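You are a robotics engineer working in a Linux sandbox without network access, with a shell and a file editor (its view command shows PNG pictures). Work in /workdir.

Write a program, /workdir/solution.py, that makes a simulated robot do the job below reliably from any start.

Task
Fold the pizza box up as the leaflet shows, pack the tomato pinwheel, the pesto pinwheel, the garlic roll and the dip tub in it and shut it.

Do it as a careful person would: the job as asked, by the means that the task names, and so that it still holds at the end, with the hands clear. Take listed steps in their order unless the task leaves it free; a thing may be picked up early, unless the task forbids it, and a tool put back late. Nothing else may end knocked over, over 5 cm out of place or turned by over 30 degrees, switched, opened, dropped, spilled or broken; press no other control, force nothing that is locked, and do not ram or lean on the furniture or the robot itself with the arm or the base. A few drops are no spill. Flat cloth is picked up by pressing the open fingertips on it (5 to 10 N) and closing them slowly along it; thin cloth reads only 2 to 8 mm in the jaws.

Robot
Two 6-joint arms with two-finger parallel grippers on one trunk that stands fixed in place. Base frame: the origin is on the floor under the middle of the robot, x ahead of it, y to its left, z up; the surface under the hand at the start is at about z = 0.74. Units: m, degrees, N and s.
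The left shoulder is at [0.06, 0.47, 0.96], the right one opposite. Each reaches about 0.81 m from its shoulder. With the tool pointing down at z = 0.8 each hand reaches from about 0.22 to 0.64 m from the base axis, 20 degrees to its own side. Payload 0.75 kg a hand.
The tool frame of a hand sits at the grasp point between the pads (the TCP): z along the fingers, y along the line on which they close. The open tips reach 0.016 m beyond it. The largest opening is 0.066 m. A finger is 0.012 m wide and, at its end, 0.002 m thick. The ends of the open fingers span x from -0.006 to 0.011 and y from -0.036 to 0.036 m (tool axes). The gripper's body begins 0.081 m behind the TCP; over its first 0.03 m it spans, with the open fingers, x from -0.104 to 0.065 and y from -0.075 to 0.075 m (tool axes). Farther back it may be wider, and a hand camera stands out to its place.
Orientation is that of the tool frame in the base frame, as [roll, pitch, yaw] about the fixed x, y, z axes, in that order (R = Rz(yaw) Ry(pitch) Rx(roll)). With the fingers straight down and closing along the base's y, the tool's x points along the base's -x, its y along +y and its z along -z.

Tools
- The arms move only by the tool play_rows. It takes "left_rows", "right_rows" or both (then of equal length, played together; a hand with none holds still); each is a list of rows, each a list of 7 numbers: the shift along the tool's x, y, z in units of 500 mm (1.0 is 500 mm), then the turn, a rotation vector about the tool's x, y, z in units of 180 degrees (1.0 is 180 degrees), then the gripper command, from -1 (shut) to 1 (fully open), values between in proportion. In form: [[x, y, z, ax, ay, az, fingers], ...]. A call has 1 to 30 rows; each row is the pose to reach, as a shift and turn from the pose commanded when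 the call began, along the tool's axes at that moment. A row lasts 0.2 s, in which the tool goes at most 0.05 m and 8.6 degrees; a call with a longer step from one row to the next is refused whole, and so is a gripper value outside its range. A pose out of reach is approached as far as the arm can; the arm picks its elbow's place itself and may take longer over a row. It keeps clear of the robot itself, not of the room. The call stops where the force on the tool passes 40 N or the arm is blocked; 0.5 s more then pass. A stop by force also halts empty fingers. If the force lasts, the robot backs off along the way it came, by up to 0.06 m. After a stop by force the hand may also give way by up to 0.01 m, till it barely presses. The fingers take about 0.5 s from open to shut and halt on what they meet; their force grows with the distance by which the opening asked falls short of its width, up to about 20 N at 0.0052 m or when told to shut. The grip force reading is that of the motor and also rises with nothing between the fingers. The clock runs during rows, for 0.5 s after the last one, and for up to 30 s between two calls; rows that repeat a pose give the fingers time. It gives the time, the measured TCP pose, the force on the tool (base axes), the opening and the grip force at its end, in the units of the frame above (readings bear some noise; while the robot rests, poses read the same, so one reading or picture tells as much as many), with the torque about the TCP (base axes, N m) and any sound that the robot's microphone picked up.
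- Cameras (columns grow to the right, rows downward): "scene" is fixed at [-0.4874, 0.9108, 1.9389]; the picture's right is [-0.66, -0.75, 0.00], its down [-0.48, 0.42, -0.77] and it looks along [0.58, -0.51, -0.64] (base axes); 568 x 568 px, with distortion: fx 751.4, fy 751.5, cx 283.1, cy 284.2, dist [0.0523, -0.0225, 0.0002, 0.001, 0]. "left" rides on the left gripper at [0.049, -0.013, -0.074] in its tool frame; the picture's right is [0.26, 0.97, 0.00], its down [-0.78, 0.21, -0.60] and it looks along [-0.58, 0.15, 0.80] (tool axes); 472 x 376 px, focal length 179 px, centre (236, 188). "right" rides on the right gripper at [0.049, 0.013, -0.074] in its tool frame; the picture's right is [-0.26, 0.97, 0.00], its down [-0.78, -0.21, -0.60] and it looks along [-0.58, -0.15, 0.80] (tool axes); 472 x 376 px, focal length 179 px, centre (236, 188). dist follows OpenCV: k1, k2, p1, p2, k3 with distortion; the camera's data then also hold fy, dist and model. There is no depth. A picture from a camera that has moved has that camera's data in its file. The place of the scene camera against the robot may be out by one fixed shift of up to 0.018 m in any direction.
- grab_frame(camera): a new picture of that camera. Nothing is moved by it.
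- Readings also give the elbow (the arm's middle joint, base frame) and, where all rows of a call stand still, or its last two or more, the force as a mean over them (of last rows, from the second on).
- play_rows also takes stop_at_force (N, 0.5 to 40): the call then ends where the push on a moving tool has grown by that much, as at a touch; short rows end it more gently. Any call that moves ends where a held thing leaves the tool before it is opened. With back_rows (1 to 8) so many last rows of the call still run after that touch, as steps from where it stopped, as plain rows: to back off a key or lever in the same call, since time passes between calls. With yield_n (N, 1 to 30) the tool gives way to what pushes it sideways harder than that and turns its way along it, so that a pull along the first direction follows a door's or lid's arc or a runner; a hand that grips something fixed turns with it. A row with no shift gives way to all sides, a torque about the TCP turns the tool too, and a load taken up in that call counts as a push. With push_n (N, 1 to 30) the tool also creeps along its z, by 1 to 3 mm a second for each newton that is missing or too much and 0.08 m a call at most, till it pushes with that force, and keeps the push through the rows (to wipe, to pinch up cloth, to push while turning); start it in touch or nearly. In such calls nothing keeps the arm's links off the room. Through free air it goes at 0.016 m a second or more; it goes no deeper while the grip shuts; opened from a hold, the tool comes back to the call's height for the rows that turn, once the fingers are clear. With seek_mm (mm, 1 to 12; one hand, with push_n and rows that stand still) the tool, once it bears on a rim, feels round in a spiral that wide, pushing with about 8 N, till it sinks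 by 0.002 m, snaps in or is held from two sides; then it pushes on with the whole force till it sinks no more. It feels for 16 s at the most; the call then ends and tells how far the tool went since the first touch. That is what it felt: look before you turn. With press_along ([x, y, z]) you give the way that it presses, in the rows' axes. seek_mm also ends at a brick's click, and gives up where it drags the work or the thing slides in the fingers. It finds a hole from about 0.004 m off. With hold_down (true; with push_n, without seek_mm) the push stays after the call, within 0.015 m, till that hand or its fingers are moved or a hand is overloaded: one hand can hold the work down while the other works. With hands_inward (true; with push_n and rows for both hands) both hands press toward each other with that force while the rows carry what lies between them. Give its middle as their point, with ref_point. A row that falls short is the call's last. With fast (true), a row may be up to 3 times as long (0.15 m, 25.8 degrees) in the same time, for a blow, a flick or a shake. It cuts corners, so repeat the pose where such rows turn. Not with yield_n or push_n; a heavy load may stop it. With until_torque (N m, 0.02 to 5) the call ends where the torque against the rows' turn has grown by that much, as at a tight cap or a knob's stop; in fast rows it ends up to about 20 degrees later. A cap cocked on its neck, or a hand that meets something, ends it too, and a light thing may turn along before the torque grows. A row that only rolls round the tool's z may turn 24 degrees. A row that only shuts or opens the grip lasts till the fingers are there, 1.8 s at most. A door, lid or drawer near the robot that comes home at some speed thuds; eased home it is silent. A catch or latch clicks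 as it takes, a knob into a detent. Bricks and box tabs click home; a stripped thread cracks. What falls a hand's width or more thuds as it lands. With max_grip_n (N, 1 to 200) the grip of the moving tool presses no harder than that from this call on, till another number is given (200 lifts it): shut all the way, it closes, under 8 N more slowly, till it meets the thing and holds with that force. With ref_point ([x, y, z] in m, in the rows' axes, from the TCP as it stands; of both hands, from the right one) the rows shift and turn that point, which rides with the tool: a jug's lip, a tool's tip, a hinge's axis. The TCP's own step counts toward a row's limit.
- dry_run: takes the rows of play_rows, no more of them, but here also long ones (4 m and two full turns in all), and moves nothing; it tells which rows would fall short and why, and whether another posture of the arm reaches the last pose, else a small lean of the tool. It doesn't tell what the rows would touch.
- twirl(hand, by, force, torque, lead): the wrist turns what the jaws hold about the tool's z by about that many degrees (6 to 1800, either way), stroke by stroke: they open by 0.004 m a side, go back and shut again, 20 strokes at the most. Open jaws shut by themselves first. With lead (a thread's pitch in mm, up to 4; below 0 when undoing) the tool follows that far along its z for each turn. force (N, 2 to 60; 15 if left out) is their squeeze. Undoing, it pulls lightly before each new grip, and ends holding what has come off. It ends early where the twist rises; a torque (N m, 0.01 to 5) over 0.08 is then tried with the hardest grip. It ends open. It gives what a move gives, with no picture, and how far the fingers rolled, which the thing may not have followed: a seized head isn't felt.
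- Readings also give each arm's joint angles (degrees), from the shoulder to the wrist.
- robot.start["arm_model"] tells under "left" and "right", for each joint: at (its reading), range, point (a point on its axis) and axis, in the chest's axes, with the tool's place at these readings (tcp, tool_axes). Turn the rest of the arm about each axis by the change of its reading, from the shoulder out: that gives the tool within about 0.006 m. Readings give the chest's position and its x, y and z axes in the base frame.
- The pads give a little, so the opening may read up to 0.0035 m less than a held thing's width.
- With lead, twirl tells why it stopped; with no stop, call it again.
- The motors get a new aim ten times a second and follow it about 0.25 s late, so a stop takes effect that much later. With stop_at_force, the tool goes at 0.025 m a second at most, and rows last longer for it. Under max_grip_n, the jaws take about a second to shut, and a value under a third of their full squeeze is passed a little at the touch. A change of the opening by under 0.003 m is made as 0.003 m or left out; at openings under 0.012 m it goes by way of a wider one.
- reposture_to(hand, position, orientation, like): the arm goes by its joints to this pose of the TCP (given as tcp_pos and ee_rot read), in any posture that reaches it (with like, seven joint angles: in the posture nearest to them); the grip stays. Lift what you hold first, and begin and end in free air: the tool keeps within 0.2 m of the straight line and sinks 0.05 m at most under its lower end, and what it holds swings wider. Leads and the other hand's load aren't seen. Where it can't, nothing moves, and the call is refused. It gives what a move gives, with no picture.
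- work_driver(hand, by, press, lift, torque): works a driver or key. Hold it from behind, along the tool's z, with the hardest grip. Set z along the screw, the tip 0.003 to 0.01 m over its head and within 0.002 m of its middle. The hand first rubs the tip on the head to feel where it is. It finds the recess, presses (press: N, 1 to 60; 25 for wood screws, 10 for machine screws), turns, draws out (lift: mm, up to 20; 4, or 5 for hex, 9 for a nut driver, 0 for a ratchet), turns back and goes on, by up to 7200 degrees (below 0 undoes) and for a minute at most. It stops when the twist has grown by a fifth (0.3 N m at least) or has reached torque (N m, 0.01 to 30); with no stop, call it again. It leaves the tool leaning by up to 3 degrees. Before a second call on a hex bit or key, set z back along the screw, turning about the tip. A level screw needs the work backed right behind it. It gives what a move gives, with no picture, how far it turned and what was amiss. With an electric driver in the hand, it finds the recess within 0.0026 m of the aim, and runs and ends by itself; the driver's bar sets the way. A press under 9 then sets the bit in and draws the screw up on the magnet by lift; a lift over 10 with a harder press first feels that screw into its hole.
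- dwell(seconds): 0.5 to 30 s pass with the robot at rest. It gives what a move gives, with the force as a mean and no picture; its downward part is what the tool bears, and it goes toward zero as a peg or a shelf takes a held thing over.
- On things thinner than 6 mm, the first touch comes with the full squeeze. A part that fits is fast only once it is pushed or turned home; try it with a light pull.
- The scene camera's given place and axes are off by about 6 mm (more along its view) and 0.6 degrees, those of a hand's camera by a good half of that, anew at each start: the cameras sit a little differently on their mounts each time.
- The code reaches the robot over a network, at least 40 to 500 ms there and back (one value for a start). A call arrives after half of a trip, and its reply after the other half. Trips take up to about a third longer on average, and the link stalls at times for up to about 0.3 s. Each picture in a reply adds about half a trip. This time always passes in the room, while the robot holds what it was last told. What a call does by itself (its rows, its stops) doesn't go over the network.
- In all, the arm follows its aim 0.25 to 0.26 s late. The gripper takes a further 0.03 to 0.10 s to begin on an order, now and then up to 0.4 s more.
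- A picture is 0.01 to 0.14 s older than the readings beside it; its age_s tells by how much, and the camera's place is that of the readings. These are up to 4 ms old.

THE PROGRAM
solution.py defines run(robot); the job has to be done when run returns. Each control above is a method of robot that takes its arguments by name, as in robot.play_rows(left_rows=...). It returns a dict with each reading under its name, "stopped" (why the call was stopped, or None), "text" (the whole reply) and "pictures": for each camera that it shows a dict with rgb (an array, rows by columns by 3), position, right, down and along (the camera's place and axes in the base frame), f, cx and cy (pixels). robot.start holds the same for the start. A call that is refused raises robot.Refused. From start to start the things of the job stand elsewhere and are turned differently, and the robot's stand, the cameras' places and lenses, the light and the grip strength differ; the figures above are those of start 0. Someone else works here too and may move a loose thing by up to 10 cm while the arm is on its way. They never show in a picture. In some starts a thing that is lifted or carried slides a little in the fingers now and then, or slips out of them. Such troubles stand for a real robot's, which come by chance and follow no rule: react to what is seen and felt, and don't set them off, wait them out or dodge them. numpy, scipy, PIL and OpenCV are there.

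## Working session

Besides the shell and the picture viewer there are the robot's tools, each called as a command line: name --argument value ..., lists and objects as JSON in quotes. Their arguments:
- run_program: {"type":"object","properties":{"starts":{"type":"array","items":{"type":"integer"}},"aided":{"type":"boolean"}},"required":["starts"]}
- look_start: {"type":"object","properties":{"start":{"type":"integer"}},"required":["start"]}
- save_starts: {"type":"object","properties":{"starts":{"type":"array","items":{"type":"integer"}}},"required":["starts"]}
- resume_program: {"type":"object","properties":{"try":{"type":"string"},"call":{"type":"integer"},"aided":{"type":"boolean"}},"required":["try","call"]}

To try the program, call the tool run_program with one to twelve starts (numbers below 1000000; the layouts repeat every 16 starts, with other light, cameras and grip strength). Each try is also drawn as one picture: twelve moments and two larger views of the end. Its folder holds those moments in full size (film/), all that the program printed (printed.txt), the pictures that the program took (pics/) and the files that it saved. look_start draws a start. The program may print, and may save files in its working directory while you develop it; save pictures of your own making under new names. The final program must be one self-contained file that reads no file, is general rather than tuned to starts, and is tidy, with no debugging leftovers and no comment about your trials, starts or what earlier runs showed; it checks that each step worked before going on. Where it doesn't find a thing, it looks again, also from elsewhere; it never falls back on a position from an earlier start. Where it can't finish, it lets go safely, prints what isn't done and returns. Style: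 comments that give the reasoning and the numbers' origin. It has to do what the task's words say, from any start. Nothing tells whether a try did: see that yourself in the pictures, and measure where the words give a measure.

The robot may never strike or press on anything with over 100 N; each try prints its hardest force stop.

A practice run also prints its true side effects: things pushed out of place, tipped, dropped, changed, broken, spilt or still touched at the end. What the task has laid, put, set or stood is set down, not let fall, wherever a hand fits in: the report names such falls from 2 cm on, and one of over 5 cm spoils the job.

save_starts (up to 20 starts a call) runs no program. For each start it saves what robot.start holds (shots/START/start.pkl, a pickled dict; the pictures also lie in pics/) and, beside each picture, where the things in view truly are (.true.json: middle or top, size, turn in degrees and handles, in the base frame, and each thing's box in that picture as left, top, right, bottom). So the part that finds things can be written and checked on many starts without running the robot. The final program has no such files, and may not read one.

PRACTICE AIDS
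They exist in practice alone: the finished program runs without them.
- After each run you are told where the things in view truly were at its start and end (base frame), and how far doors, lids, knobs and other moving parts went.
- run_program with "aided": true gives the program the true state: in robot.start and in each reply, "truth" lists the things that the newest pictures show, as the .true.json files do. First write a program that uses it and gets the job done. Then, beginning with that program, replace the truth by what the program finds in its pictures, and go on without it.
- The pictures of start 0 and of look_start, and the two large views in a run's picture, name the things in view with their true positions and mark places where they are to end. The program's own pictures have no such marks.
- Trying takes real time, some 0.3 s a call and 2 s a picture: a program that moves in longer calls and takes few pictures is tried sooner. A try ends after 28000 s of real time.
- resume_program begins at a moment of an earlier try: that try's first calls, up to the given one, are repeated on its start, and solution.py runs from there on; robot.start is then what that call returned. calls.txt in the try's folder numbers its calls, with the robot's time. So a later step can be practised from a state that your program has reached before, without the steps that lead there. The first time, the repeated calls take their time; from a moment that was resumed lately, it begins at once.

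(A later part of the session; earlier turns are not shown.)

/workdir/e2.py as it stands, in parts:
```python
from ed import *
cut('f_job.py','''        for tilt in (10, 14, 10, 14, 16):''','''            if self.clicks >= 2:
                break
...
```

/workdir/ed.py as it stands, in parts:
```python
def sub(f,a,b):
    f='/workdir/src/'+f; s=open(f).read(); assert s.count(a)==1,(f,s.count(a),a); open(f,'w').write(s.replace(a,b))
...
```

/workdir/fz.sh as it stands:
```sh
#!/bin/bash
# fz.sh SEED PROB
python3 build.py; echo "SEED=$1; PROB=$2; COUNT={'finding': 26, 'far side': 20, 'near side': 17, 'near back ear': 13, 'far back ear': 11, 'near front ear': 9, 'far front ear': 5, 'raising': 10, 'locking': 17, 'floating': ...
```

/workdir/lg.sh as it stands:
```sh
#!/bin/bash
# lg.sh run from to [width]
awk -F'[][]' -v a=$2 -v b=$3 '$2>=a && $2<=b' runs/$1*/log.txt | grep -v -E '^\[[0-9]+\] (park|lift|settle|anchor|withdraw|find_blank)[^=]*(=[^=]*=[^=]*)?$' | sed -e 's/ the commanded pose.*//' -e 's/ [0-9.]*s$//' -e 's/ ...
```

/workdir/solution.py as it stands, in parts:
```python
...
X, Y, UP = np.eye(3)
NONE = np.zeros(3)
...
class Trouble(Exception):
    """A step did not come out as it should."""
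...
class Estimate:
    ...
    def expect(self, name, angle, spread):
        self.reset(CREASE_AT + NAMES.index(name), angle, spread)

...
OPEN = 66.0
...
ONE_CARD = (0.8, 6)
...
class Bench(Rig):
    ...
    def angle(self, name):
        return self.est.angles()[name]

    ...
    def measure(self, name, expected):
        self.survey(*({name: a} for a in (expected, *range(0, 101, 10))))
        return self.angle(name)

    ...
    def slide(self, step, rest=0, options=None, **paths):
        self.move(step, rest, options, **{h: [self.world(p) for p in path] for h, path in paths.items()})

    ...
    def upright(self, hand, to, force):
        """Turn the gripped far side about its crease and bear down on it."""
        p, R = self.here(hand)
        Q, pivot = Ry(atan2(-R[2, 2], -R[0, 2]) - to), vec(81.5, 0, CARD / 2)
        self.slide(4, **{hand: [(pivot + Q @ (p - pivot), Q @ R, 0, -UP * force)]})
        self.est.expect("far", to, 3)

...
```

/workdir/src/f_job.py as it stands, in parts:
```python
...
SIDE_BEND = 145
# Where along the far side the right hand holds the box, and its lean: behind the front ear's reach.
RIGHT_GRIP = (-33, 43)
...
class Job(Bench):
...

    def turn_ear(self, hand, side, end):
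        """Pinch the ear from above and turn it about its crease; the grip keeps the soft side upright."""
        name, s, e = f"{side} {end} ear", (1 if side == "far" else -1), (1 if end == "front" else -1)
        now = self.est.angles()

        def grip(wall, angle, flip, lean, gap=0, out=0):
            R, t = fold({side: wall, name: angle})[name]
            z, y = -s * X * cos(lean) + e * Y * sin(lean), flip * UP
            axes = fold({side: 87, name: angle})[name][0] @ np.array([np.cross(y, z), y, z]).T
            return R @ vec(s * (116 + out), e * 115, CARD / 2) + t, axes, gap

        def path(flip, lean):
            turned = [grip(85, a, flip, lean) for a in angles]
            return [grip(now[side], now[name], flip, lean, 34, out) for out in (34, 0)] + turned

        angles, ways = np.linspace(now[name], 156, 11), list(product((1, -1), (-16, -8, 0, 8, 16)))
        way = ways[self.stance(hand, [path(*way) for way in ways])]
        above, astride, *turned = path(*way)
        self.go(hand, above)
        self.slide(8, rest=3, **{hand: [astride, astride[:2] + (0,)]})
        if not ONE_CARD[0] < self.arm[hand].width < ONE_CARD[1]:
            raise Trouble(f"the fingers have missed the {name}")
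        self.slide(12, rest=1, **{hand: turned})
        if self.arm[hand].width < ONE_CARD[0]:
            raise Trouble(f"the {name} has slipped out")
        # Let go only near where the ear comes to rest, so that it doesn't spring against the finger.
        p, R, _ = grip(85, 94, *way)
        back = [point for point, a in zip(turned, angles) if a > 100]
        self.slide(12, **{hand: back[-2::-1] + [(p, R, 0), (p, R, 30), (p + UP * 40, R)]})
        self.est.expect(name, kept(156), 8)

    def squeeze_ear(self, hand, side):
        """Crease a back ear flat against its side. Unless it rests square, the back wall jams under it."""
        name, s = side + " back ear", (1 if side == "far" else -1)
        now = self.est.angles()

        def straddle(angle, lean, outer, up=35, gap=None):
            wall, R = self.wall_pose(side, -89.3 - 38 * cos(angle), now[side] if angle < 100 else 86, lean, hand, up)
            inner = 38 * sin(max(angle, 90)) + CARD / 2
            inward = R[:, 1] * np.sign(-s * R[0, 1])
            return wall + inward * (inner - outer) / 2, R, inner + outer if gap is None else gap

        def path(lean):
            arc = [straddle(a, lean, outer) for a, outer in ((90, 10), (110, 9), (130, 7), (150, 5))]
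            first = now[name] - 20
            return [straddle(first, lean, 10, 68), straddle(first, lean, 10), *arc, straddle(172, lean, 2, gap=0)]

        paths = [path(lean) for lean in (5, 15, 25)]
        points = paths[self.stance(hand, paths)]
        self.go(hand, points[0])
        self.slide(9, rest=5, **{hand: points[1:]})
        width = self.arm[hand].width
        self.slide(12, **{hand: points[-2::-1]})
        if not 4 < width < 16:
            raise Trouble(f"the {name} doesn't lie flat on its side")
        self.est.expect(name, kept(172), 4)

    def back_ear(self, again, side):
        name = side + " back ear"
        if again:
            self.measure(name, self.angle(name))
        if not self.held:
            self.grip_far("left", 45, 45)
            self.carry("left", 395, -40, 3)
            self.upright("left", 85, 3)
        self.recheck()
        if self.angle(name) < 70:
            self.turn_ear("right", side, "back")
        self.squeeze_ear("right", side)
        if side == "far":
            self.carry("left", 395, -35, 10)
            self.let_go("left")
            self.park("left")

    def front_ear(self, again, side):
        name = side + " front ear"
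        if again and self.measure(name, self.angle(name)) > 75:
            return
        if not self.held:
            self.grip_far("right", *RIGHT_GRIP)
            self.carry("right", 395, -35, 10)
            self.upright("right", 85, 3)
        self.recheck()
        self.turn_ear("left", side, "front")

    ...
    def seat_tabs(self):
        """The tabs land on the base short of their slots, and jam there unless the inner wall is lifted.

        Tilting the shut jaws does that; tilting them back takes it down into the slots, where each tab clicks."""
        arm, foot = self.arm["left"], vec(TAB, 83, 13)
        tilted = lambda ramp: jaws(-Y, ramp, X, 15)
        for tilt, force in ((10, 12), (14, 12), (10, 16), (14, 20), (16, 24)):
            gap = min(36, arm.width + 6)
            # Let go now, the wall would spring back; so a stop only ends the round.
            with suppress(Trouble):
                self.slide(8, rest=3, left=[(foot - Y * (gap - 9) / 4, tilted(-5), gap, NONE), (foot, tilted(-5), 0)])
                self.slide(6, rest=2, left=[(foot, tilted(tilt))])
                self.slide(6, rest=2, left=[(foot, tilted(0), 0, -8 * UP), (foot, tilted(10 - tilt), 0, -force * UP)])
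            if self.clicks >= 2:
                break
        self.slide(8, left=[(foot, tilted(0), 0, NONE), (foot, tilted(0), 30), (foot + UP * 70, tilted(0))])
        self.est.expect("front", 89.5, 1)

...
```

```bash
cd /workdir && cat > e3.py <<'EOF'
from ed import *
sub('f_job.py','''        self.slide(8, left=[(foot, tilted(0), 0, NONE), (foot, tilted(0), 30), (foot + UP * 70, tilted(0))])''',
'''        R = tilted(0)
        self.slide(8, left=[(foot, R, 0, NONE), (foot, R, min(OPEN, arm.width + 21)), (foot + UP * 70, R)])''')
sub('f_job.py','''    def turn_ear(self, hand, side, end):
        """Pinch the ear from above and turn it about its crease; the grip keeps the soft side upright."""
''','''    def turn_ear(self, hand, side, end, again):
        """Pinch the ear from above and turn it about its crease; the grip keeps the soft side upright.

        Pictures tell little of a half-turned ear, so a retry gathers it in with jaws that span 45 degrees each way."""
''')
sub('f_job.py','''            return [grip(now[side], now[name], flip, lean, 34, out) for out in (34, 0)] + turned''',
'''            return [grip(now[side], now[name], flip, lean, OPEN if again else 34, out) for out in (34, 0)] + turned''')
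sub('f_job.py','''        if not ONE_CARD[0] < self.arm[hand].width < ONE_CARD[1]:
            raise Trouble(f"the fingers have missed the {name}")
''','''        if not ONE_CARD[0] < self.arm[hand].width < ONE_CARD[1]:
            self.est.expect(name, 0 if now[name] > 25 else HALF_TURNED, 2)
            raise Trouble(f"the fingers have missed the {name}")
        self.est.expect(name, HALF_TURNED, 2)
''')
sub('f_job.py','''        if not 4 < width < 16:
''','''        if not 4 < width < 16:
            self.est.expect(name, HALF_TURNED, 2)
''')
sub('f_job.py','''        name = side + " back ear"
        if again:
            self.measure(name, self.angle(name))
        if not self.held:''','''        if not self.held:''')
sub('f_job.py','''        if self.angle(name) < 70:
            self.turn_ear("right", side, "back")''','''        if self.angle(side + " back ear") < 65:
            self.turn_ear("right", side, "back", again)''')
sub('f_job.py','''        name = side + " front ear"
        if again and self.measure(name, self.angle(name)) > 75:
            return
''','')
sub('f_job.py','''self.turn_ear("left", side, "front")''','''self.turn_ear("left", side, "front", again)''')
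sub('f_job.py','''# Where along the far side the right''','''# An ear that has been let go early rests between 0 and 95 degrees.
HALF_TURNED = 48
# Where along the far side the right''')
EOF
python3 e3.py; python3 build.py final && python3 lint.py; ./fz.sh 5 0.6; tail -22 solution.py | head -3; sed -i "s/'near back ear': 13, 'far back ear': 11, 'near front ear': 9, 'far front ear': 5/'near back ear': 13, 'far back ear': 9, 'near front ear': 9, 'far front ear': 4/" fz.sh; ./fz.sh 5 0.6
```

```text
long []
blank []
1816 lines
    except Exception: say('\n'.join(l for l in traceback.format_exc().split('\n') if not l.strip().startswith(('~','^')))[-1200:]); builtins.print('CRASH')
    finally: pickle.dump(_LOG,open('log.pkl','wb')); pickle.dump(_ST['ck'],open('ck.pkl','wb'))
SEED=5; PROB=0.6; COUNT={'finding': 26, 'far side': 20, 'near side': 17, 'near back ear': 13, 'far back ear': 11, 'near front ear': 9, 'far front ear': 5, 'raising': 10, 'locking': 17, 'floating': 10, 'near wing': 15, 'far wing': 20, 'the flap': 11, 'packing': 8, 'shutting': 23}
```

```bash
cd /workdir && python3 - <<'EOF'
from ed import *
sub('f_job.py','''            self.est.expect(name, 0 if now[name] > 25 else HALF_TURNED, 2)
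''','''            if again:
                self.est.expect(name, 0 if now[name] > 25 else HALF_TURNED, 2)
''')
EOF
./fz.sh 5 0.6
```

```text
(no output)
```

run_program --starts '[3010,3011,3012,3013,3014,3015,3016,3017]' --aided true

```text
start 3010: the program ran to its end; ended at 430 s after 164 calls; force stops 0; side effects: none; picture: runs/099_start3010/film.png
truly, at the start (base frame, m): pizza box middle [0.409, -0.041, 0.741], turned -171.0 degrees; tomato pinwheel middle [0.348, 0.283, 0.764], turned -73.0 degrees; pizza box inside top [0.409, -0.042, 0.743], turned -171.0 degrees; pesto pinwheel middle [0.42, 0.333, 0.764], turned 57.0 degrees; garlic roll middle [0.465, 0.257, 0.767], turned -103.0 degrees; dip tub middle [0.536, 0.307, 0.767], turned -103.0 degrees; pizza box right front ear middle [0.286, 0.053, 0.741], turned to -0.0 degrees (shut 90.0, open 0.0); pizza box right side middle [0.303, -0.058, 0.741], turned to 0.0 degrees (shut 90.0, open 0.0); pizza box front wall middle [0.391, 0.07, 0.741], turned to -0.0 degrees (shut 90.0, open 0.0); pizza box wall top middle [0.386, 0.098, 0.741], turned to -0.0 degrees (shut 90.0, open 0.0); pizza box inner wall middle [0.382, 0.125, 0.741], turned to 0.0 degrees (shut 90.0, open 0.0); pizza box right back ear middle [0.321, -0.167, 0.741], turned to 0.0 degrees (shut 90.0, open 0.0); pizza box left front ear middle [0.496, 0.087, 0.741], turned to -0.0 degrees (shut 90.0, open 0.0); pizza box back wall middle [0.426, -0.151, 0.741], turned to -0.0 degrees (shut 90.0, open 0.0); pizza box left side middle [0.514, -0.024, 0.741], turned to 0.0 degrees (shut 90.0, open 0.0); serving board middle [0.441, 0.295, 0.746], turned -103.0 degrees
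truly, at the end (base frame, m): pizza box middle [0.413, -0.032, 0.742], turned -172.0 degrees; tomato pinwheel middle [0.348, 0.283, 0.764], turned -73.0 degrees; pizza box inside top [0.413, -0.034, 0.743], turned -172.0 degrees; pesto pinwheel middle [0.42, 0.333, 0.764], turned 57.0 degrees; garlic roll middle [0.465, 0.257, 0.767], turned -103.0 degrees; dip tub middle [0.536, 0.307, 0.767], turned -103.0 degrees; pizza box right lid wing middle [0.35, -0.265, 0.742], turned to 0.7 degrees (shut 90.0, open 0.0); pizza box lid flap middle [0.46, -0.349, 0.742], turned to 0.3 degrees (shut 90.0, open 0.0); serving board middle [0.441, 0.295, 0.746], turned -103.0 degrees; pizza box lid middle [0.445, -0.248, 0.741], turned to 0.2 degrees (shut 90.0, open 0.0); pizza box right back ear middle [0.324, -0.158, 0.742], turned to 1.1 degrees (shut 90.0, open 0.0); pizza box inner wall middle [0.388, 0.134, 0.742], turned to -0.0 degrees (shut 90.0, open 0.0); pizza box back wall middle [0.43, -0.142, 0.742], turned to -0.2 degrees (shut 90.0, open 0.0); pizza box left lid wing middle [0.541, -0.237, 0.742], turned to 0.2 degrees (shut 90.0, open 0.0); pizza box wall top middle [0.392, 0.107, 0.742], turned to -0.0 degrees (shut 90.0, open 0.0); pizza box right front ear middle [0.291, 0.064, 0.742], turned to 0.4 degrees (shut 90.0, open 0.0)
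truly, parts that move: pizza box right front ear turns from 90 (shut) to 0 (open) degrees: -0 at the start, -0 to 0.4 on the way, 0.4 at the end; pizza box right side turns from 90 (shut) to 0 (open) degrees: 0 at the start, -1.8 to 0.1 on the way, 0.1 at the end; pizza box front wall turns from 90 (shut) to 0 (open) degrees: -0 at the start, -0 to 0.5 on the way, 0.3 at the end; pizza box wall top turns from 90 (shut) to 0 (open) degrees: -0 at the start, -0 to -0 on the way, -0 at the end; pizza box inner wall turns from 90 (shut) to 0 (open) degrees: 0 at the start, 0 to 0 on the way, -0 at the end; pizza box right back ear turns from 90 (shut) to 0 (open) degrees: 0 at the start, 0 to 3.2 on the way, 1.1 at the end; pizza box left front ear turns from 90 (shut) to 0 (open) degrees: -0 at the start, -5.4 to -0 on the way, -1.1 at the end; pizza box back wall turns from 90 (shut) to 0 (open) degrees: -0 at the start, -0.7 to 3.1 on the way, -0.2 at the end
[15] finding the blank: FUZZ find_blank<find_blank 4/4
[88] the far side: FUZZ settle<crease<sweep_side 2/2
[104] the near side: FUZZ near_side 24/25
[124] the near side: the left arm can't reach [505.   6. 813.]
[142] the near side: the left arm can't reach [505.   7. 805.]
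[160] the near side: the left arm can't reach [505.   8. 799.]
[164] Not done: the near side, the near back ear, the far back ear, the near front ear, the far front ear, raising the front wall, locking the front wall, floating the lid, the near wing, the far wing, the flap, packing the tomato pinwheel, packing the pesto pinwheel, packing the garlic roll, packing the dip tub, shutting the lid

start 3011: the program ran to its end; ended at 1224 s after 581 calls; force stops 0; side effects: none; picture: runs/099_start3011/film.png
truly, at the start (base frame, m): pizza box middle [0.412, -0.002, 0.741], turned 151.0 degrees; tomato pinwheel middle [0.387, 0.252, 0.764], turned -62.0 degrees; pizza box inside top [0.411, -0.003, 0.743], turned 151.0 degrees; pesto pinwheel middle [0.449, 0.314, 0.764], turned 68.0 degrees; garlic roll middle [0.507, 0.248, 0.767], turned -92.0 degrees; dip tub middle [0.567, 0.31, 0.767], turned -92.0 degrees; pizza box right back ear middle [0.265, -0.047, 0.741], turned to 0.0 degrees (shut 90.0, open 0.0); pizza box right side middle [0.319, 0.051, 0.741], turned to -0.0 degrees (shut 90.0, open 0.0); pizza box back wall middle [0.357, -0.099, 0.741], turned to -0.0 degrees (shut 90.0, open 0.0); pizza box right lid wing middle [0.219, -0.148, 0.741], turned to 0.0 degrees (shut 90.0, open 0.0); pizza box right front ear middle [0.374, 0.149, 0.741], turned to -0.0 degrees (shut 90.0, open 0.0); pizza box lid middle [0.305, -0.192, 0.741], turned to -0.0 degrees (shut 90.0, open 0.0); pizza box front wall middle [0.467, 0.096, 0.741], turned to -0.0 degrees (shut 90.0, open 0.0); pizza box left back ear middle [0.45, -0.151, 0.741], turned to 0.0 degrees (shut 90.0, open 0.0); pizza box left side middle [0.505, -0.054, 0.741],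 turned to -0.0 degrees (shut 90.0, open 0.0); pizza box wall top middle [0.48, 0.121, 0.741], turned to -0.0 degrees (shut 90.0, open 0.0)
truly, at the end (base frame, m): pizza box middle [0.383, -0.038, 0.741], turned -177.0 degrees; serving board middle [0.476, 0.281, 0.746], turned -92.0 degrees; pizza box back wall middle [0.387, -0.125, 0.767], turned to 88.1 degrees (shut 90.0, open 0.0); pizza box right lid wing middle [0.309, -0.045, 0.771], turned to 97.1 degrees (shut 90.0, open 0.0); pizza box wall top middle [0.379, 0.045, 0.792], turned to 87.3 degrees (shut 90.0, open 0.0); pizza box lid middle [0.383, -0.045, 0.791], turned to 92.6 degrees (shut 90.0, open 0.0); pizza box right side middle [0.301, -0.042, 0.767], turned to 89.4 degrees (shut 90.0, open 0.0); pizza box front wall middle [0.379, 0.049, 0.767], turned to 89.4 degrees (shut 90.0, open 0.0); pizza box inner wall middle [0.379, 0.041, 0.767], turned to 91.9 degrees (shut 90.0, open 0.0); pizza box lid flap middle [0.379, 0.037, 0.769], turned to 87.3 degrees (shut 90.0, open 0.0)
truly, parts that move: pizza box right back ear turns from 90 (shut) to 0 (open) degrees: 0 at the start, -17 to 172 on the way, 94.7 at the end; pizza box right side turns from 90 (shut) to 0 (open) degrees: -0 at the start, -5.1 to 142.9 on the way, 89.4 at the end; pizza box back wall turns from 90 (shut) to 0 (open) degrees: -0 at the start, -0.8 to 90.8 on the way, 88.1 at the end; pizza box right lid wing turns from 90 (shut) to 0 (open) degrees: 0 at the start, 0 to 172 on the way, 97.1 at the end; pizza box right front ear turns from 90 (shut) to 0 (open) degrees: -0 at the start, -17.1 to 155.2 on the way, 89.6 at the end; pizza box lid turns from 90 (shut) to 0 (open) degrees: -0 at the start, -2.2 to 92.6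 on the way, 92.6 at the end; pizza box front wall turns from 90 (shut) to 0 (open) degrees: -0 at the start, -0 to 91.2 on the way, 89.4 at the end; pizza box left back ear turns from 90 (shut) to 0 (open) degrees: 0 at the start, -12 to 172 on the way, 90.9 at the end
[139] the near back ear: FUZZ squeeze_ear<back_ear 2/12
[217] locking the front wall: FUZZ crease_top<lock_front 2/5
[267] floating the lid: FUZZ float_lid 3/20
[307] the near wing: FUZZ crease<lid_flap 6/8
[352] the far wing: FUZZ pin<lid_flap 5/9
[395] the flap: FUZZ lift<crease<lid_flap 2/9
[410] packing the tomato pinwheel: FUZZ seek_food<pack 12/13
[445] packing the pesto pinwheel: FUZZ pack 4/8
[474] packing the garlic roll: FUZZ pack<<module> 2/2
[532] shutting the lid: FUZZ tuck<<genexpr><shut 9/9
[581] The box is folded, packed and shut.

start 3012: the program ran to its end; ended at 1125 s after 556 calls; force stops 0; side effects: none; picture: runs/099_start3012/film.png
truly, at the start (base frame, m): pizza box middle [0.476, -0.06, 0.741], turned -162.0 degrees; tomato pinwheel middle [0.427, 0.258, 0.764], turned -46.0 degrees; pizza box inside top [0.477, -0.062, 0.743], turned -162.0 degrees; pesto pinwheel middle [0.47, 0.335, 0.764], turned 84.0 degrees; garlic roll middle [0.543, 0.287, 0.767], turned -76.0 degrees; dip tub middle [0.584, 0.363, 0.767], turned -76.0 degrees; serving board middle [0.505, 0.31, 0.746], turned -76.0 degrees; pizza box right front ear middle [0.34, 0.013, 0.741], turned to -0.0 degrees (shut 90.0, open 0.0); pizza box right side middle [0.375, -0.094, 0.741], turned to 0.0 degrees (shut 90.0, open 0.0); pizza box front wall middle [0.441, 0.046, 0.741], turned to -0.0 degrees (shut 90.0, open 0.0); pizza box wall top middle [0.432, 0.073, 0.741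], turned to -0.0 degrees (shut 90.0, open 0.0); pizza box inner wall middle [0.424, 0.099, 0.741], turned to 0.0 degrees (shut 90.0, open 0.0); pizza box right back ear middle [0.409, -0.199, 0.741], turned to 0.0 degrees (shut 90.0, open 0.0); pizza box back wall middle [0.511, -0.167, 0.741], turned to -0.0 degrees (shut 90.0, open 0.0); pizza box left front ear middle [0.542, 0.08, 0.741], turned to -0.0 degrees (shut 90.0, open 0.0); pizza box left side middle [0.577, -0.027, 0.741], turned to 0.0 degrees (shut 90.0, open 0.0)
truly, at the end (base frame, m): serving board middle [0.505, 0.31, 0.746], turned -76.0 degrees; pizza box back wall middle [0.4, -0.114, 0.767], turned to 87.8 degrees (shut 90.0, open 0.0); pizza box wall top middle [0.387, 0.057, 0.792], turned to 84.9 degrees (shut 90.0, open 0.0); pizza box front wall middle [0.387, 0.06, 0.767], turned to 89.4 degrees (shut 90.0, open 0.0); pizza box lid flap middle [0.387, 0.049, 0.773], turned to 88.0 degrees (shut 90.0, open 0.0); pizza box right lid wing middle [0.319, -0.036, 0.773], turned to 97.1 degrees (shut 90.0, open 0.0); pizza box right side middle [0.312, -0.033, 0.767], turned to 89.3 degrees (shut 90.0, open 0.0); pizza box lid middle [0.394, -0.034, 0.792], turned to 91.6 degrees (shut 90.0, open 0.0)
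truly, parts that move: pizza box right front ear turns from 90 (shut) to 0 (open) degrees: -0 at the start, -19.3 to 156.7 on the way, 89.6 at the end; pizza box right side turns from 90 (shut) to 0 (open) degrees: 0 at the start, -1.8 to 143.8 on the way, 89.3 at the end; pizza box front wall turns from 90 (shut) to 0 (open) degrees: -0 at the start, -0 to 91 on the way, 89.4 at the end; pizza box wall top turns from 90 (shut) to 0 (open) degrees: -0 at the start, -0.1 to 97.4 on the way, 84.9 at the end; pizza box inner wall turns from 90 (shut) to 0 (open) degrees: 0 at the start, 0 to 109.6 on the way, 94.3 at the end; pizza box right back ear turns from 90 (shut) to 0 (open) degrees: 0 at the start, -19.2 to 172 on the way, 92.4 at the end; pizza box back wall turns from 90 (shut) to 0 (open) degrees: -0 at the start, -0.9 to 90.7 on the way, 87.8 at the end; pizza box left front ear turns from 90 (shut) to 0 (open) degrees: -0 at the start, -9.1 to 146.3 on the way, 89.6 at the end
[19] finding the blank: FUZZ find_blank<find_blank 10/29
[166] the far back ear: FUZZ turn_ear<back_ear 11/18
[226] raising the front wall: FUZZ raise_front 9/30
[257] locking the front wall: FUZZ upright<lock_front 2/3
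[305] floating the lid: FUZZ get_under<float_lid 10/11
[399] packing the tomato pinwheel: FUZZ park<pack 12/27
[430] packing the pesto pinwheel: FUZZ pack<<module> 3/4
[464] packing the garlic roll: FUZZ pack<<module> 1/2
[485] packing the dip tub: FUZZ seek_food<pack 6/6
[543] shutting the lid: FUZZ tuck<<genexpr><shut 6/9
[556] The box is folded, packed and shut.

start 3013: the program ran to its end; ended at 344 s after 162 calls; force stops 0; side effects: none; picture: runs/099_start3013/film.png
truly, at the start (base frame, m): pizza box middle [0.449, -0.02, 0.741], turned -170.0 degrees; tomato pinwheel middle [0.366, 0.259, 0.764], turned -57.0 degrees; pizza box inside top [0.449, -0.022, 0.743], turned -170.0 degrees; pesto pinwheel middle [0.423, 0.325, 0.764], turned 73.0 degrees; garlic roll middle [0.486, 0.264, 0.767], turned -87.0 degrees; dip tub middle [0.541, 0.331, 0.767], turned -87.0 degrees; serving board middle [0.453, 0.295, 0.746], turned -87.0 degrees; pizza box right side middle [0.344, -0.039, 0.741], turned to 0.0 degrees (shut 90.0, open 0.0); pizza box right back ear middle [0.364, -0.149, 0.741], turned to 0.0 degrees (shut 90.0, open 0.0); pizza box right front ear middle [0.324, 0.071, 0.741], turned to -0.0 degrees (shut 90.0, open 0.0); pizza box back wall middle [0.469, -0.13, 0.741], turned to -0.0 degrees (shut 90.0, open 0.0); pizza box front wall middle [0.429, 0.09, 0.741], turned to -0.0 degrees (shut 90.0, open 0.0); pizza box wall top middle [0.424, 0.118, 0.741], turned to -0.0 degrees (shut 90.0, open 0.0); pizza box inner wall middle [0.419, 0.145, 0.741], turned to 0.0 degrees (shut 90.0, open 0.0); pizza box right lid wing middle [0.393, -0.255, 0.741], turned to 0.0 degrees (shut 90.0, open 0.0); pizza box left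 side middle [0.554, -0.001, 0.741], turned to 0.0 degrees (shut 90.0, open 0.0)
truly, at the end (base frame, m): pizza box middle [0.419, -0.035, 0.742], turned -172.0 degrees; tomato pinwheel middle [0.366, 0.259, 0.764], turned -57.0 degrees; pizza box inside top [0.419, -0.036, 0.743], turned -172.0 degrees; pesto pinwheel middle [0.423, 0.325, 0.764], turned 73.0 degrees; garlic roll middle [0.486, 0.264, 0.767], turned -87.0 degrees; dip tub middle [0.541, 0.331, 0.767], turned -87.0 degrees; pizza box right lid wing middle [0.353, -0.267, 0.742], turned to 0.9 degrees (shut 90.0, open 0.0); pizza box lid flap middle [0.462, -0.352, 0.742], turned to 0.3 degrees (shut 90.0, open 0.0); serving board middle [0.453, 0.295, 0.746], turned -87.0 degrees; pizza box lid middle [0.448, -0.251, 0.741], turned to 0.0 degrees (shut 90.0, open 0.0); pizza box right back ear middle [0.339, -0.158, 0.762], turned to 1.0 degrees (shut 90.0, open 0.0); pizza box inner wall middle [0.396, 0.132, 0.742], turned to -0.0 degrees (shut 90.0, open 0.0); pizza box back wall middle [0.434, -0.145, 0.742], turned to -0.0 degrees (shut 90.0, open 0.0); pizza box left lid wing middle [0.544, -0.241, 0.742], turned to 0.3 degrees (shut 90.0, open 0.0); pizza box wall top middle [0.4, 0.104, 0.742], turned to -0.0 degrees (shut 90.0, open 0.0); pizza box right front ear middle [0.309, 0.064, 0.762], turned to 0.1 degrees (shut 90.0, open 0.0)
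truly, parts that move: pizza box right side turns from 90 (shut) to 0 (open) degrees: 0 at the start, -6.9 to 103.6 on the way, 55 at the end; pizza box right back ear turns from 90 (shut) to 0 (open) degrees: 0 at the start, 0 to 4.9 on the way, 1 at the end; pizza box right front ear turns from 90 (shut) to 0 (open) degrees: -0 at the start, -0 to 0.1 on the way, 0.1 at the end; pizza box back wall turns from 90 (shut) to 0 (open) degrees: -0 at the start, -2.6 to 5.2 on the way, -0 at the end; pizza box front wall turns from 90 (shut) to 0 (open) degrees: -0 at the start, -0 to 1 on the way, 0 at the end; pizza box wall top turns from 90 (shut) to 0 (open) degrees: -0 at the start, -0 to -0 on the way, -0 at the end; pizza box inner wall turns from 90 (shut) to 0 (open) degrees: 0 at the start, 0 to 0 on the way, -0 at the end; pizza box right lid wing turns from 90 (shut) to 0 (open) degrees: 0 at the start, 0 to 1 on the way, 0.9 at the end
[102] the near side: FUZZ crease<sweep_side<near_side 3/9
[122] the near side: the left arm can't reach [504.   6. 814.]
[140] the near side: the left arm can't reach [505.   7. 809.]
[158] the near side: the left arm can't reach [505.   7. 803.]
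[162] Not done: the near side, the near back ear, the far back ear, the near front ear, the far front ear, raising the front wall, locking the front wall, floating the lid, the near wing, the far wing, the flap, packing the tomato pinwheel, packing the pesto pinwheel, packing the garlic roll, packing the dip tub, shutting the lid

start 3014: the program ran to its end; ended at 1329 s after 604 calls; force stops 0; side effects: none; picture: runs/099_start3014/film.png
truly, at the start (base frame, m): pizza box middle [0.475, -0.066, 0.741], turned -164.0 degrees; tomato pinwheel middle [0.419, 0.239, 0.764], turned -63.0 degrees; pizza box inside top [0.476, -0.068, 0.743], turned -164.0 degrees; pesto pinwheel middle [0.482, 0.299, 0.764], turned 67.0 degrees; garlic roll middle [0.539, 0.232, 0.767], turned -93.0 degrees; dip tub middle [0.6, 0.293, 0.767], turned -93.0 degrees; pizza box right front ear middle [0.341, 0.012, 0.741], turned to -0.0 degrees (shut 90.0, open 0.0); pizza box right side middle [0.373, -0.096, 0.741], turned to 0.0 degrees (shut 90.0, open 0.0); serving board middle [0.508, 0.266, 0.746], turned -93.0 degrees; pizza box front wall middle [0.444, 0.041, 0.741], turned to -0.0 degrees (shut 90.0, open 0.0); pizza box wall top middle [0.436, 0.069, 0.741], turned to -0.0 degrees (shut 90.0, open 0.0); pizza box inner wall middle [0.428, 0.095, 0.741], turned to 0.0 degrees (shut 90.0, open 0.0); pizza box right back ear middle [0.404, -0.203, 0.741], turned to 0.0 degrees (shut 90.0, open 0.0); pizza box back wall middle [0.506, -0.173, 0.741], turned to -0.0 degrees (shut 90.0, open 0.0); pizza box left front ear middle [0.546, 0.072, 0.741], turned to -0.0 degrees (shut 90.0, open 0.0); pizza box left side middle [0.578, -0.036, 0.741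], turned to 0.0 degrees (shut 90.0, open 0.0)
truly, at the end (base frame, m): pizza box middle [0.397, -0.026, 0.741], turned -175.0 degrees; serving board middle [0.508, 0.266, 0.746], turned -93.0 degrees; pizza box back wall middle [0.404, -0.113, 0.767], turned to 88.7 degrees (shut 90.0, open 0.0); pizza box wall top middle [0.389, 0.057, 0.792], turned to 88.3 degrees (shut 90.0, open 0.0); pizza box front wall middle [0.389, 0.061, 0.767], turned to 89.4 degrees (shut 90.0, open 0.0); pizza box inner wall middle [0.39, 0.053, 0.767], turned to 90.9 degrees (shut 90.0, open 0.0); pizza box lid flap middle [0.39, 0.05, 0.77], turned to 88.2 degrees (shut 90.0, open 0.0); pizza box right lid wing middle [0.323, -0.035, 0.772], turned to 98.0 degrees (shut 90.0, open 0.0); pizza box right side middle [0.315, -0.033, 0.767], turned to 89.5 degrees (shut 90.0, open 0.0); pizza box lid middle [0.397, -0.032, 0.791], turned to 91.8 degrees (shut 90.0, open 0.0)
truly, parts that move: pizza box right front ear turns from 90 (shut) to 0 (open) degrees: -0 at the start, -19.9 to 155.9 on the way, 89.6 at the end; pizza box right side turns from 90 (shut) to 0 (open) degrees: 0 at the start, -1.9 to 144 on the way, 89.5 at the end; pizza box front wall turns from 90 (shut) to 0 (open) degrees: -0 at the start, -0 to 91.2 on the way, 89.4 at the end; pizza box wall top turns from 90 (shut) to 0 (open) degrees: -0 at the start, -0 to 97.9 on the way, 88.3 at the end; pizza box inner wall turns from 90 (shut) to 0 (open) degrees: 0 at the start, 0 to 110.4 on the way, 90.9 at the end; pizza box right back ear turns from 90 (shut) to 0 (open) degrees: 0 at the start, -19.8 to 172 on the way, 93.6 at the end; pizza box back wall turns from 90 (shut) to 0 (open) degrees: -0 at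 the start, -1.4 to 90.9 on the way, 88.7 at the end; pizza box left front ear turns from 90 (shut) to 0 (open) degrees: -0 at the start, -7.8 to 146.5 on the way, 89.6 at the end
[32] finding the blank: FUZZ find_blank<find_blank 2/4
[144] the near side: FUZZ settle<crease<sweep_side 2/2
[212] the far back ear: FUZZ squeeze_ear<back_ear 19/19
[258] the far front ear: FUZZ turn_ear<front_ear 9/18
[280] raising the front wall: FUZZ carry<raise_front 12/13
[354] floating the lid: FUZZ pitch<float_lid 4/4
[390] the near wing: FUZZ settle<crease<lid_flap 1/2
[435] the far wing: FUZZ pin<lid_flap 8/9
[488] packing the tomato pinwheel: FUZZ seek_food<pack 12/13
[604] The box is folded, packed and shut.

start 3015: the program ran to its end; ended at 1327 s after 564 calls; force stops 0; side effects: none; picture: runs/099_start3015/film.png
truly, at the start (base frame, m): pizza box middle [0.43, -0.008, 0.741], turned 141.0 degrees; tomato pinwheel middle [0.336, 0.286, 0.764], turned -58.0 degrees; pizza box inside top [0.429, -0.01, 0.743], turned 141.0 degrees; pesto pinwheel middle [0.394, 0.352, 0.764], turned 72.0 degrees; garlic roll middle [0.456, 0.29, 0.767], turned -88.0 degrees; dip tub middle [0.512, 0.356, 0.767], turned -88.0 degrees; pizza box right back ear middle [0.277, -0.027, 0.741], turned to 0.0 degrees (shut 90.0, open 0.0); pizza box right side middle [0.348, 0.059, 0.741], turned to 0.0 degrees (shut 90.0, open 0.0); serving board middle [0.423, 0.321, 0.746], turned -88.0 degrees; pizza box back wall middle [0.359, -0.095, 0.741], turned to -0.0 degrees (shut 90.0, open 0.0); pizza box right lid wing middle [0.215, -0.119, 0.741], turned to 0.0 degrees (shut 90.0, open 0.0); pizza box right front ear middle [0.419, 0.146, 0.741], turned to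 -0.0 degrees (shut 90.0, open 0.0); pizza box lid middle [0.292, -0.177, 0.741], turned to -0.0 degrees (shut 90.0, open 0.0); pizza box front wall middle [0.501, 0.078, 0.741], turned to -0.0 degrees (shut 90.0, open 0.0); pizza box left back ear middle [0.442, -0.162, 0.741], turned to 0.0 degrees (shut 90.0, open 0.0); pizza box left side middle [0.513, -0.076, 0.741], turned to -0.0 degrees (shut 90.0, open 0.0)
truly, at the end (base frame, m): pizza box middle [0.39, -0.02, 0.741], turned -175.0 degrees; serving board middle [0.423, 0.321, 0.746], turned -88.0 degrees; pizza box back wall middle [0.397, -0.108, 0.767], turned to 87.9 degrees (shut 90.0, open 0.0); pizza box wall top middle [0.384, 0.063, 0.792], turned to 88.2 degrees (shut 90.0, open 0.0); pizza box front wall middle [0.383, 0.066, 0.767], turned to 89.4 degrees (shut 90.0, open 0.0); pizza box lid flap middle [0.384, 0.055, 0.771], turned to 87.7 degrees (shut 90.0, open 0.0); pizza box right lid wing middle [0.316, -0.03, 0.772], turned to 97.8 degrees (shut 90.0, open 0.0); pizza box right side middle [0.309, -0.027, 0.767], turned to 89.4 degrees (shut 90.0, open 0.0); pizza box lid middle [0.391, -0.027, 0.792], turned to 92.1 degrees (shut 90.0, open 0.0)
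truly, parts that move: pizza box right back ear turns from 90 (shut) to 0 (open) degrees: 0 at the start, -23.6 to 172 on the way, 93.4 at the end; pizza box right side turns from 90 (shut) to 0 (open) degrees: 0 at the start, -7.3 to 145.1 on the way, 89.4 at the end; pizza box back wall turns from 90 (shut) to 0 (open) degrees: -0 at the start, -0.8 to 90.7 on the way, 87.9 at the end; pizza box right lid wing turns from 90 (shut) to 0 (open) degrees: 0 at the start, 0 to 172 on the way, 97.8 at the end; pizza box right front ear turns from 90 (shut) to 0 (open) degrees: -0 at the start, -23.6 to 155.1 on the way, 89.6 at the end; pizza box lid turns from 90 (shut) to 0 (open) degrees: -0 at the start, -2.3 to 92.1 on the way, 92.1 at the end; pizza box front wall turns from 90 (shut) to 0 (open) degrees: -0 at the start, -0 to 91.2 on the way, 89.4 at the end; pizza box left back ear turns from 90 (shut) to 0 (open) degrees: 0 at the start, -15.2 to 172 on the way, 93.1 at the end
[34] finding the blank: FUZZ find_blank<find_blank 12/15
[89] the far side: FUZZ drag<far_side 43/44
[215] the far front ear: FUZZ turn_ear<front_ear 8/11
[254] locking the front wall: FUZZ upright<lock_front 3/3
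[295] floating the lid: FUZZ pinch<grip_front<float_lid 11/12
[327] the near wing: FUZZ pin<lid_flap 1/9
[394] the flap: FUZZ crease<lid_flap 6/9
[404] packing the tomato pinwheel: FUZZ park<pack 1/1
[435] packing the pesto pinwheel: FUZZ pack<<module> 1/4
[461] packing the garlic roll: FUZZ seek_food<pack 2/14
[503] shutting the lid: FUZZ carry<raise_lid<shut 14/16
[564] The box is folded, packed and shut.

start 3016: the program ran to its end; ended at 1550 s after 603 calls; force stops 0; side effects: none; picture: runs/099_start3016/film.png
truly, at the start (base frame, m): pizza box middle [0.45, -0.045, 0.741], turned 150.0 degrees; tomato pinwheel middle [0.393, 0.277, 0.764], turned -64.0 degrees; pizza box inside top [0.449, -0.047, 0.743], turned 150.0 degrees; pesto pinwheel middle [0.457, 0.337, 0.764], turned 66.0 degrees; garlic roll middle [0.513, 0.269, 0.767], turned -94.0 degrees; dip tub middle [0.575, 0.329, 0.767], turned -94.0 degrees; pizza box right side middle [0.358, 0.009, 0.741], turned to 0.0 degrees (shut 90.0, open 0.0); serving board middle [0.483, 0.303, 0.746], turned -94.0 degrees; pizza box right back ear middle [0.302, -0.087, 0.741], turned to 0.0 degrees (shut 90.0, open 0.0); pizza box back wall middle [0.393, -0.142, 0.741], turned to -0.0 degrees (shut 90.0, open 0.0); pizza box right front ear middle [0.415, 0.106, 0.741], turned to -0.0 degrees (shut 90.0, open 0.0); pizza box front wall middle [0.507, 0.051, 0.741], turned to -0.0 degrees (shut 90.0, open 0.0); pizza box right lid wing middle [0.255, -0.187, 0.741], turned to 0.0 degrees (shut 90.0, open 0.0); pizza box wall top middle [0.521, 0.076, 0.741], turned to -0.0 degrees (shut 90.0, open 0.0); pizza box left side middle [0.542, -0.099, 0.741], turned to -0.0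 degrees (shut 90.0, open 0.0); pizza box lid middle [0.34, -0.233, 0.741], turned to 0.0 degrees (shut 90.0, open 0.0)
truly, at the end (base frame, m): pizza box middle [0.389, -0.021, 0.741], turned -175.0 degrees; serving board middle [0.483, 0.303, 0.746], turned -94.0 degrees; pizza box back wall middle [0.397, -0.108, 0.767], turned to 88.0 degrees (shut 90.0, open 0.0); pizza box wall top middle [0.382, 0.063, 0.792], turned to 88.1 degrees (shut 90.0, open 0.0); pizza box front wall middle [0.382, 0.066, 0.767], turned to 89.4 degrees (shut 90.0, open 0.0); pizza box lid flap middle [0.383, 0.055, 0.773], turned to 88.3 degrees (shut 90.0, open 0.0); pizza box right lid wing middle [0.316, -0.03, 0.773], turned to 98.9 degrees (shut 90.0, open 0.0); pizza box right side middle [0.308, -0.027, 0.767], turned to 89.5 degrees (shut 90.0, open 0.0); pizza box lid middle [0.39, -0.027, 0.792], turned to 91.4 degrees (shut 90.0, open 0.0)
truly, parts that move: pizza box right side turns from 90 (shut) to 0 (open) degrees: 0 at the start, -5.1 to 144.8 on the way, 89.5 at the end; pizza box right back ear turns from 90 (shut) to 0 (open) degrees: 0 at the start, -22.8 to 172 on the way, 94.6 at the end; pizza box back wall turns from 90 (shut) to 0 (open) degrees: -0 at the start, -1.6 to 90.8 on the way, 88 at the end; pizza box right front ear turns from 90 (shut) to 0 (open) degrees: -0 at the start, -22.8 to 157.1 on the way, 89.6 at the end; pizza box front wall turns from 90 (shut) to 0 (open) degrees: -0 at the start, -0 to 91 on the way, 89.4 at the end; pizza box right lid wing turns from 90 (shut) to 0 (open) degrees: 0 at the start, 0 to 172 on the way, 98.9 at the end; pizza box wall top turns from 90 (shut) to 0 (open) degrees: -0 at the start, -0.1 to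 97.7 on the way, 88.1 at the end; pizza box left side turns from 90 (shut) to 0 (open) degrees: -0 at the start, -0 to 141.2 on the way, 89.6 at the end
[6] finding the blank: FUZZ park<withdraw<find_blank 7/15
[55] the far side: FUZZ drag<far_side 4/17
[131] the near side: FUZZ pitch<near_side 7/11
[175] the near back ear: FUZZ carry<back_ear 4/6
[210] the far back ear: FUZZ squeeze_ear<back_ear 13/19
[239] the near front ear: FUZZ upright<front_ear 2/2
[269] the far front ear: FUZZ turn_ear<front_ear 11/18
[311] locking the front wall: FUZZ crease_top<lock_front 2/5
[354] floating the lid: FUZZ float_lid 8/13
[434] the flap: FUZZ get_under<lid_flap 3/13
[468] packing the tomato pinwheel: FUZZ pack 3/7
[533] packing the dip tub: FUZZ pack 1/12
[603] The box is folded, packed and shut.

start 3017: the program ran to its end; ended at 386 s after 184 calls; force stops 0; side effects: none; picture: runs/099_start3017/film.png
truly, at the start (base frame, m): pizza box middle [0.394, -0.04, 0.741], turned 166.0 degrees; tomato pinwheel middle [0.487, 0.24, 0.764], turned -57.0 degrees; pizza box inside top [0.393, -0.042, 0.743], turned 166.0 degrees; pesto pinwheel middle [0.543, 0.307, 0.764], turned 73.0 degrees; garlic roll middle [0.607, 0.247, 0.767], turned -87.0 degrees; dip tub middle [0.661, 0.314, 0.767], turned -87.0 degrees; pizza box right side middle [0.29, -0.014, 0.741], turned to -0.0 degrees (shut 90.0, open 0.0); pizza box back wall middle [0.366, -0.148, 0.741], turned to -0.0 degrees (shut 90.0, open 0.0); pizza box right back ear middle [0.263, -0.122, 0.741], turned to 0.0 degrees (shut 90.0, open 0.0); pizza box front wall middle [0.421, 0.068, 0.741], turned to -0.0 degrees (shut 90.0, open 0.0); pizza box left side middle [0.497, -0.066,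 0.741], turned to -0.0 degrees (shut 90.0, open 0.0); pizza box right front ear middle [0.318, 0.095, 0.741], turned to -0.0 degrees (shut 90.0, open 0.0); pizza box inner wall middle [0.435, 0.123, 0.741], turned to -0.0 degrees (shut 90.0, open 0.0); pizza box left back ear middle [0.469, -0.174, 0.741], turned to 0.0 degrees (shut 90.0, open 0.0); serving board middle [0.573, 0.277, 0.746], turned -87.0 degrees; pizza box wall top middle [0.428, 0.096, 0.741], turned to -0.0 degrees (shut 90.0, open 0.0)
truly, at the end (base frame, m): pizza box middle [0.427, -0.007, 0.742], turned 163.0 degrees; tomato pinwheel middle [0.487, 0.24, 0.764], turned -57.0 degrees; pizza box inside top [0.426, -0.008, 0.743], turned 163.0 degrees; pesto pinwheel middle [0.543, 0.307, 0.764], turned 73.0 degrees; garlic roll middle [0.607, 0.247, 0.767], turned -87.0 degrees; dip tub middle [0.661, 0.314, 0.767], turned -87.0 degrees; pizza box lid flap middle [0.333, -0.313, 0.742], turned to 0.1 degrees (shut 90.0, open 0.0); pizza box lid middle [0.363, -0.215, 0.741], turned to 0.1 degrees (shut 90.0, open 0.0); pizza box right lid wing middle [0.27, -0.19, 0.742], turned to 0.8 degrees (shut 90.0, open 0.0); pizza box left lid wing middle [0.454, -0.247, 0.742], turned to 0.2 degrees (shut 90.0, open 0.0); pizza box right front ear middle [0.374, 0.127, 0.765], turned to -4.3 degrees (shut 90.0, open 0.0); serving board middle [0.573, 0.277, 0.746], turned -87.0 degrees; pizza box back wall middle [0.394, -0.114, 0.742], turned to -0.2 degrees (shut 90.0, open 0.0); pizza box inner wall middle [0.476, 0.154, 0.742], turned to 0.1 degrees (shut 90.0, open 0.0); pizza box right back ear middle [0.345, -0.067, 0.772], turned to 92.9 degrees (shut 90.0, open 0.0); pizza box left back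 ear middle [0.461, -0.107, 0.774], turned to 84.7 degrees (shut 90.0, open 0.0)
truly, parts that move: pizza box right side turns from 90 (shut) to 0 (open) degrees: -0 at the start, -4.7 to 143 on the way, 76.9 at the end; pizza box back wall turns from 90 (shut) to 0 (open) degrees: -0 at the start, -1.6 to 3 on the way, -0.2 at the end; pizza box right back ear turns from 90 (shut) to 0 (open) degrees: 0 at the start, -18.2 to 172 on the way, 92.9 at the end; pizza box front wall turns from 90 (shut) to 0 (open) degrees: -0 at the start, -0 to 0.5 on the way, 0 at the end; pizza box left side turns from 90 (shut) to 0 (open) degrees: -0 at the start, -0 to 139.3 on the way, 73.1 at the end; pizza box right front ear turns from 90 (shut) to 0 (open) degrees: -0 at the start, -18.3 to 0.2 on the way, -4.3 at the end; pizza box inner wall turns from 90 (shut) to 0 (open) degrees: -0 at the start, -0 to 0.1 on the way, 0.1 at the end; pizza box left back ear turns from 90 (shut) to 0 (open) degrees: 0 at the start, -9.5 to 148.8 on the way, 84.7 at the end
[54] the far side: FUZZ drag<far_side 10/23
[161] the far back ear: FUZZ turn_ear<back_ear 31/32
[172] the far back ear: the box has been moved
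[176] the far back ear: the left arm can't reach [530.  10. 815.]
[180] the far back ear: the left arm can't reach [530.  10. 815.]
[184] Not done: the far back ear, the near front ear, the far front ear, raising the front wall, locking the front wall, floating the lid, the near wing, the far wing, the flap, packing the tomato pinwheel, packing the pesto pinwheel, packing the garlic roll, packing the dip tub, shutting the lid
```

```bash
cd /workdir && grep -h -E "PRINT|^\[[0-9]+\] [a-z]" runs/0[5-9]*/printed.txt | grep -v -E "FUZZ|abort|folded, packed|Not done" | sed -E 's/^\[[0-9]+\] //; s/[-0-9.]+/N/g' | cut -c1-110 | sort | uniq -c | sort -rn | head -30; cat runs/083*/printed.txt | cut -c1-110 | sort | uniq -c; ./lg.sh 099_start3017 158 180 170; ./lg.sh 099_start3010 98 124 150
```

```text
     13 locking the front wall: the front wall has sprung back
      9 finding the blank: stopped in row N (right hand): the arm was blocked; the commanded pose is now the measured 
      7 the far wing: the far wing stands at N degrees only
      6 the near side: the left arm can't reach [N   N N]
      6 the near front ear: the fingers have missed the near front ear
      5 packing the dip tub: the dip tub is not to be seen
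      4 the flap: the flap stands at N degrees only
      3 the near back ear: the fingers have missed the near back ear
      3 packing the tomato pinwheel: the tomato pinwheel doesn't keep still
      3 packing the tomato pinwheel: dropped
      3 packing the pesto pinwheel: stopped in row N (left hand): the held thing left the tool; the commanded pose is 
      3 packing the pesto pinwheel: dropped
      3 packing the garlic roll: dropped
      3 experiment: the left arm can't reach [N   N N]
      2 the far back ear: the left arm can't reach [N  N N]
      2 shutting the lid: the flap doesn't go in
      2 packing the tomato pinwheel: emulated slip
      2 packing the dip tub: dropped
      2 locking the front wall: resumed
      2 finding the blank: the blank has been moved
      1 the near wing: the box has been moved
      1 the near side: the box has been moved
      1 the near front ear: the right arm can't reach [N N N]
      1 the near back ear: the left arm can't reach [N N N]
      1 the flap: the box has been moved
      1 the far wing: the box has been moved
      1 the far side: the box has been moved
      1 the far side: the blank doesn't follow the hands
      1 the far back ear: the box has been moved
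      1 shutting the lid: the left arm can't reach [N N N]
      1 Not done: locking the front wall, floating the lid, the near wing, the far wing, the flap, packing the tomato 
     11 The box is folded, packed and shut.
      2 finding the blank: the blank has been moved
      1 locking the front wall: stopped (left hand): the held thing left the tool; the commanded pose is now the measu
      3 locking the front wall: the front wall has sprung back
      1 packing the pesto pinwheel: stopped in row 7 (left hand): the held thing left the tool; the commanded pose is 
[158] turn_ear<back_ear r19 w=34.2 F=4 pizza=[391,-39,745,2] 
[159] turn_ear<back_ear r11 w=2.0 F=4  
[160] turn_ear<back_ear r30 w=1.8 F=18 fbe=147 
[161] turn_ear<back_ear r1 w=2.2 F=21 far=82 
[161] PRINT the far back ear: FUZZ turn_ear<back_ear 31/32
[162] anchor<withdraw pizza=[393,-35,747,1] 
[163] withdraw l14 w=22.3 F=5 pizza=[425,-14,746,-18] fbe=135 
[165] withdraw r13 w=22.0 F=6 pizza=[427,-7,742,-17] far=73 fbe=85 
[169] pinch<grip_far l25 w=37.9 F=11  
[172]    survey est [430.4  -7.6 -16.7] err [ 3.4 -0.6  0.3] far=83/73 fbe=48/85 near=72/77 nfe=-0/-4
[172] PRINT the far back ear: the box has been moved
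[176] PRINT the far back ear: the left arm can't reach [530.  10. 815.]
[180] PRINT the far back ear: the left arm can't reach [530.  10. 815.]
[98] pinch<grip_far l23 w=37.9 F=10  
[101]    survey est [342.  -31.1  13.1] err [ 5.  -2.1  0.1] 
[102] pinch<grip_far l12 w=1.8 F=5 far=73 
[103] carry<near_side l13 w=1.8 F=17 pizza=[414,-31,742,8] 
[104] near_side r24 w=65.9 F=8  
[104] PRINT the near side: FUZZ near_side 24/25
[113]    survey est [419.8 -33.3   8. ] err [ 4.8 -2.3 -0. ] 
[114] pinch<grip_far l30 w=37.9 F=14  
[115] pinch<grip_far l9 w=37.9 F=18  
[118]    survey est [420.1 -33.5   7.9] err [ 5.1 -2.5 -0.1] 
[119] pinch<grip_far l12 w=1.8 F=12  
[120] carry<near_side l2 w=1.8 F=16  
[121] near_side r25 w=65.9 F=8  
[124]    survey est [418.8 -36.6   8.2] err [ 4.8 -2.6 -0.8] 
[124] PRINT the near side: the left arm can't reach [505.   6. 813.]
```

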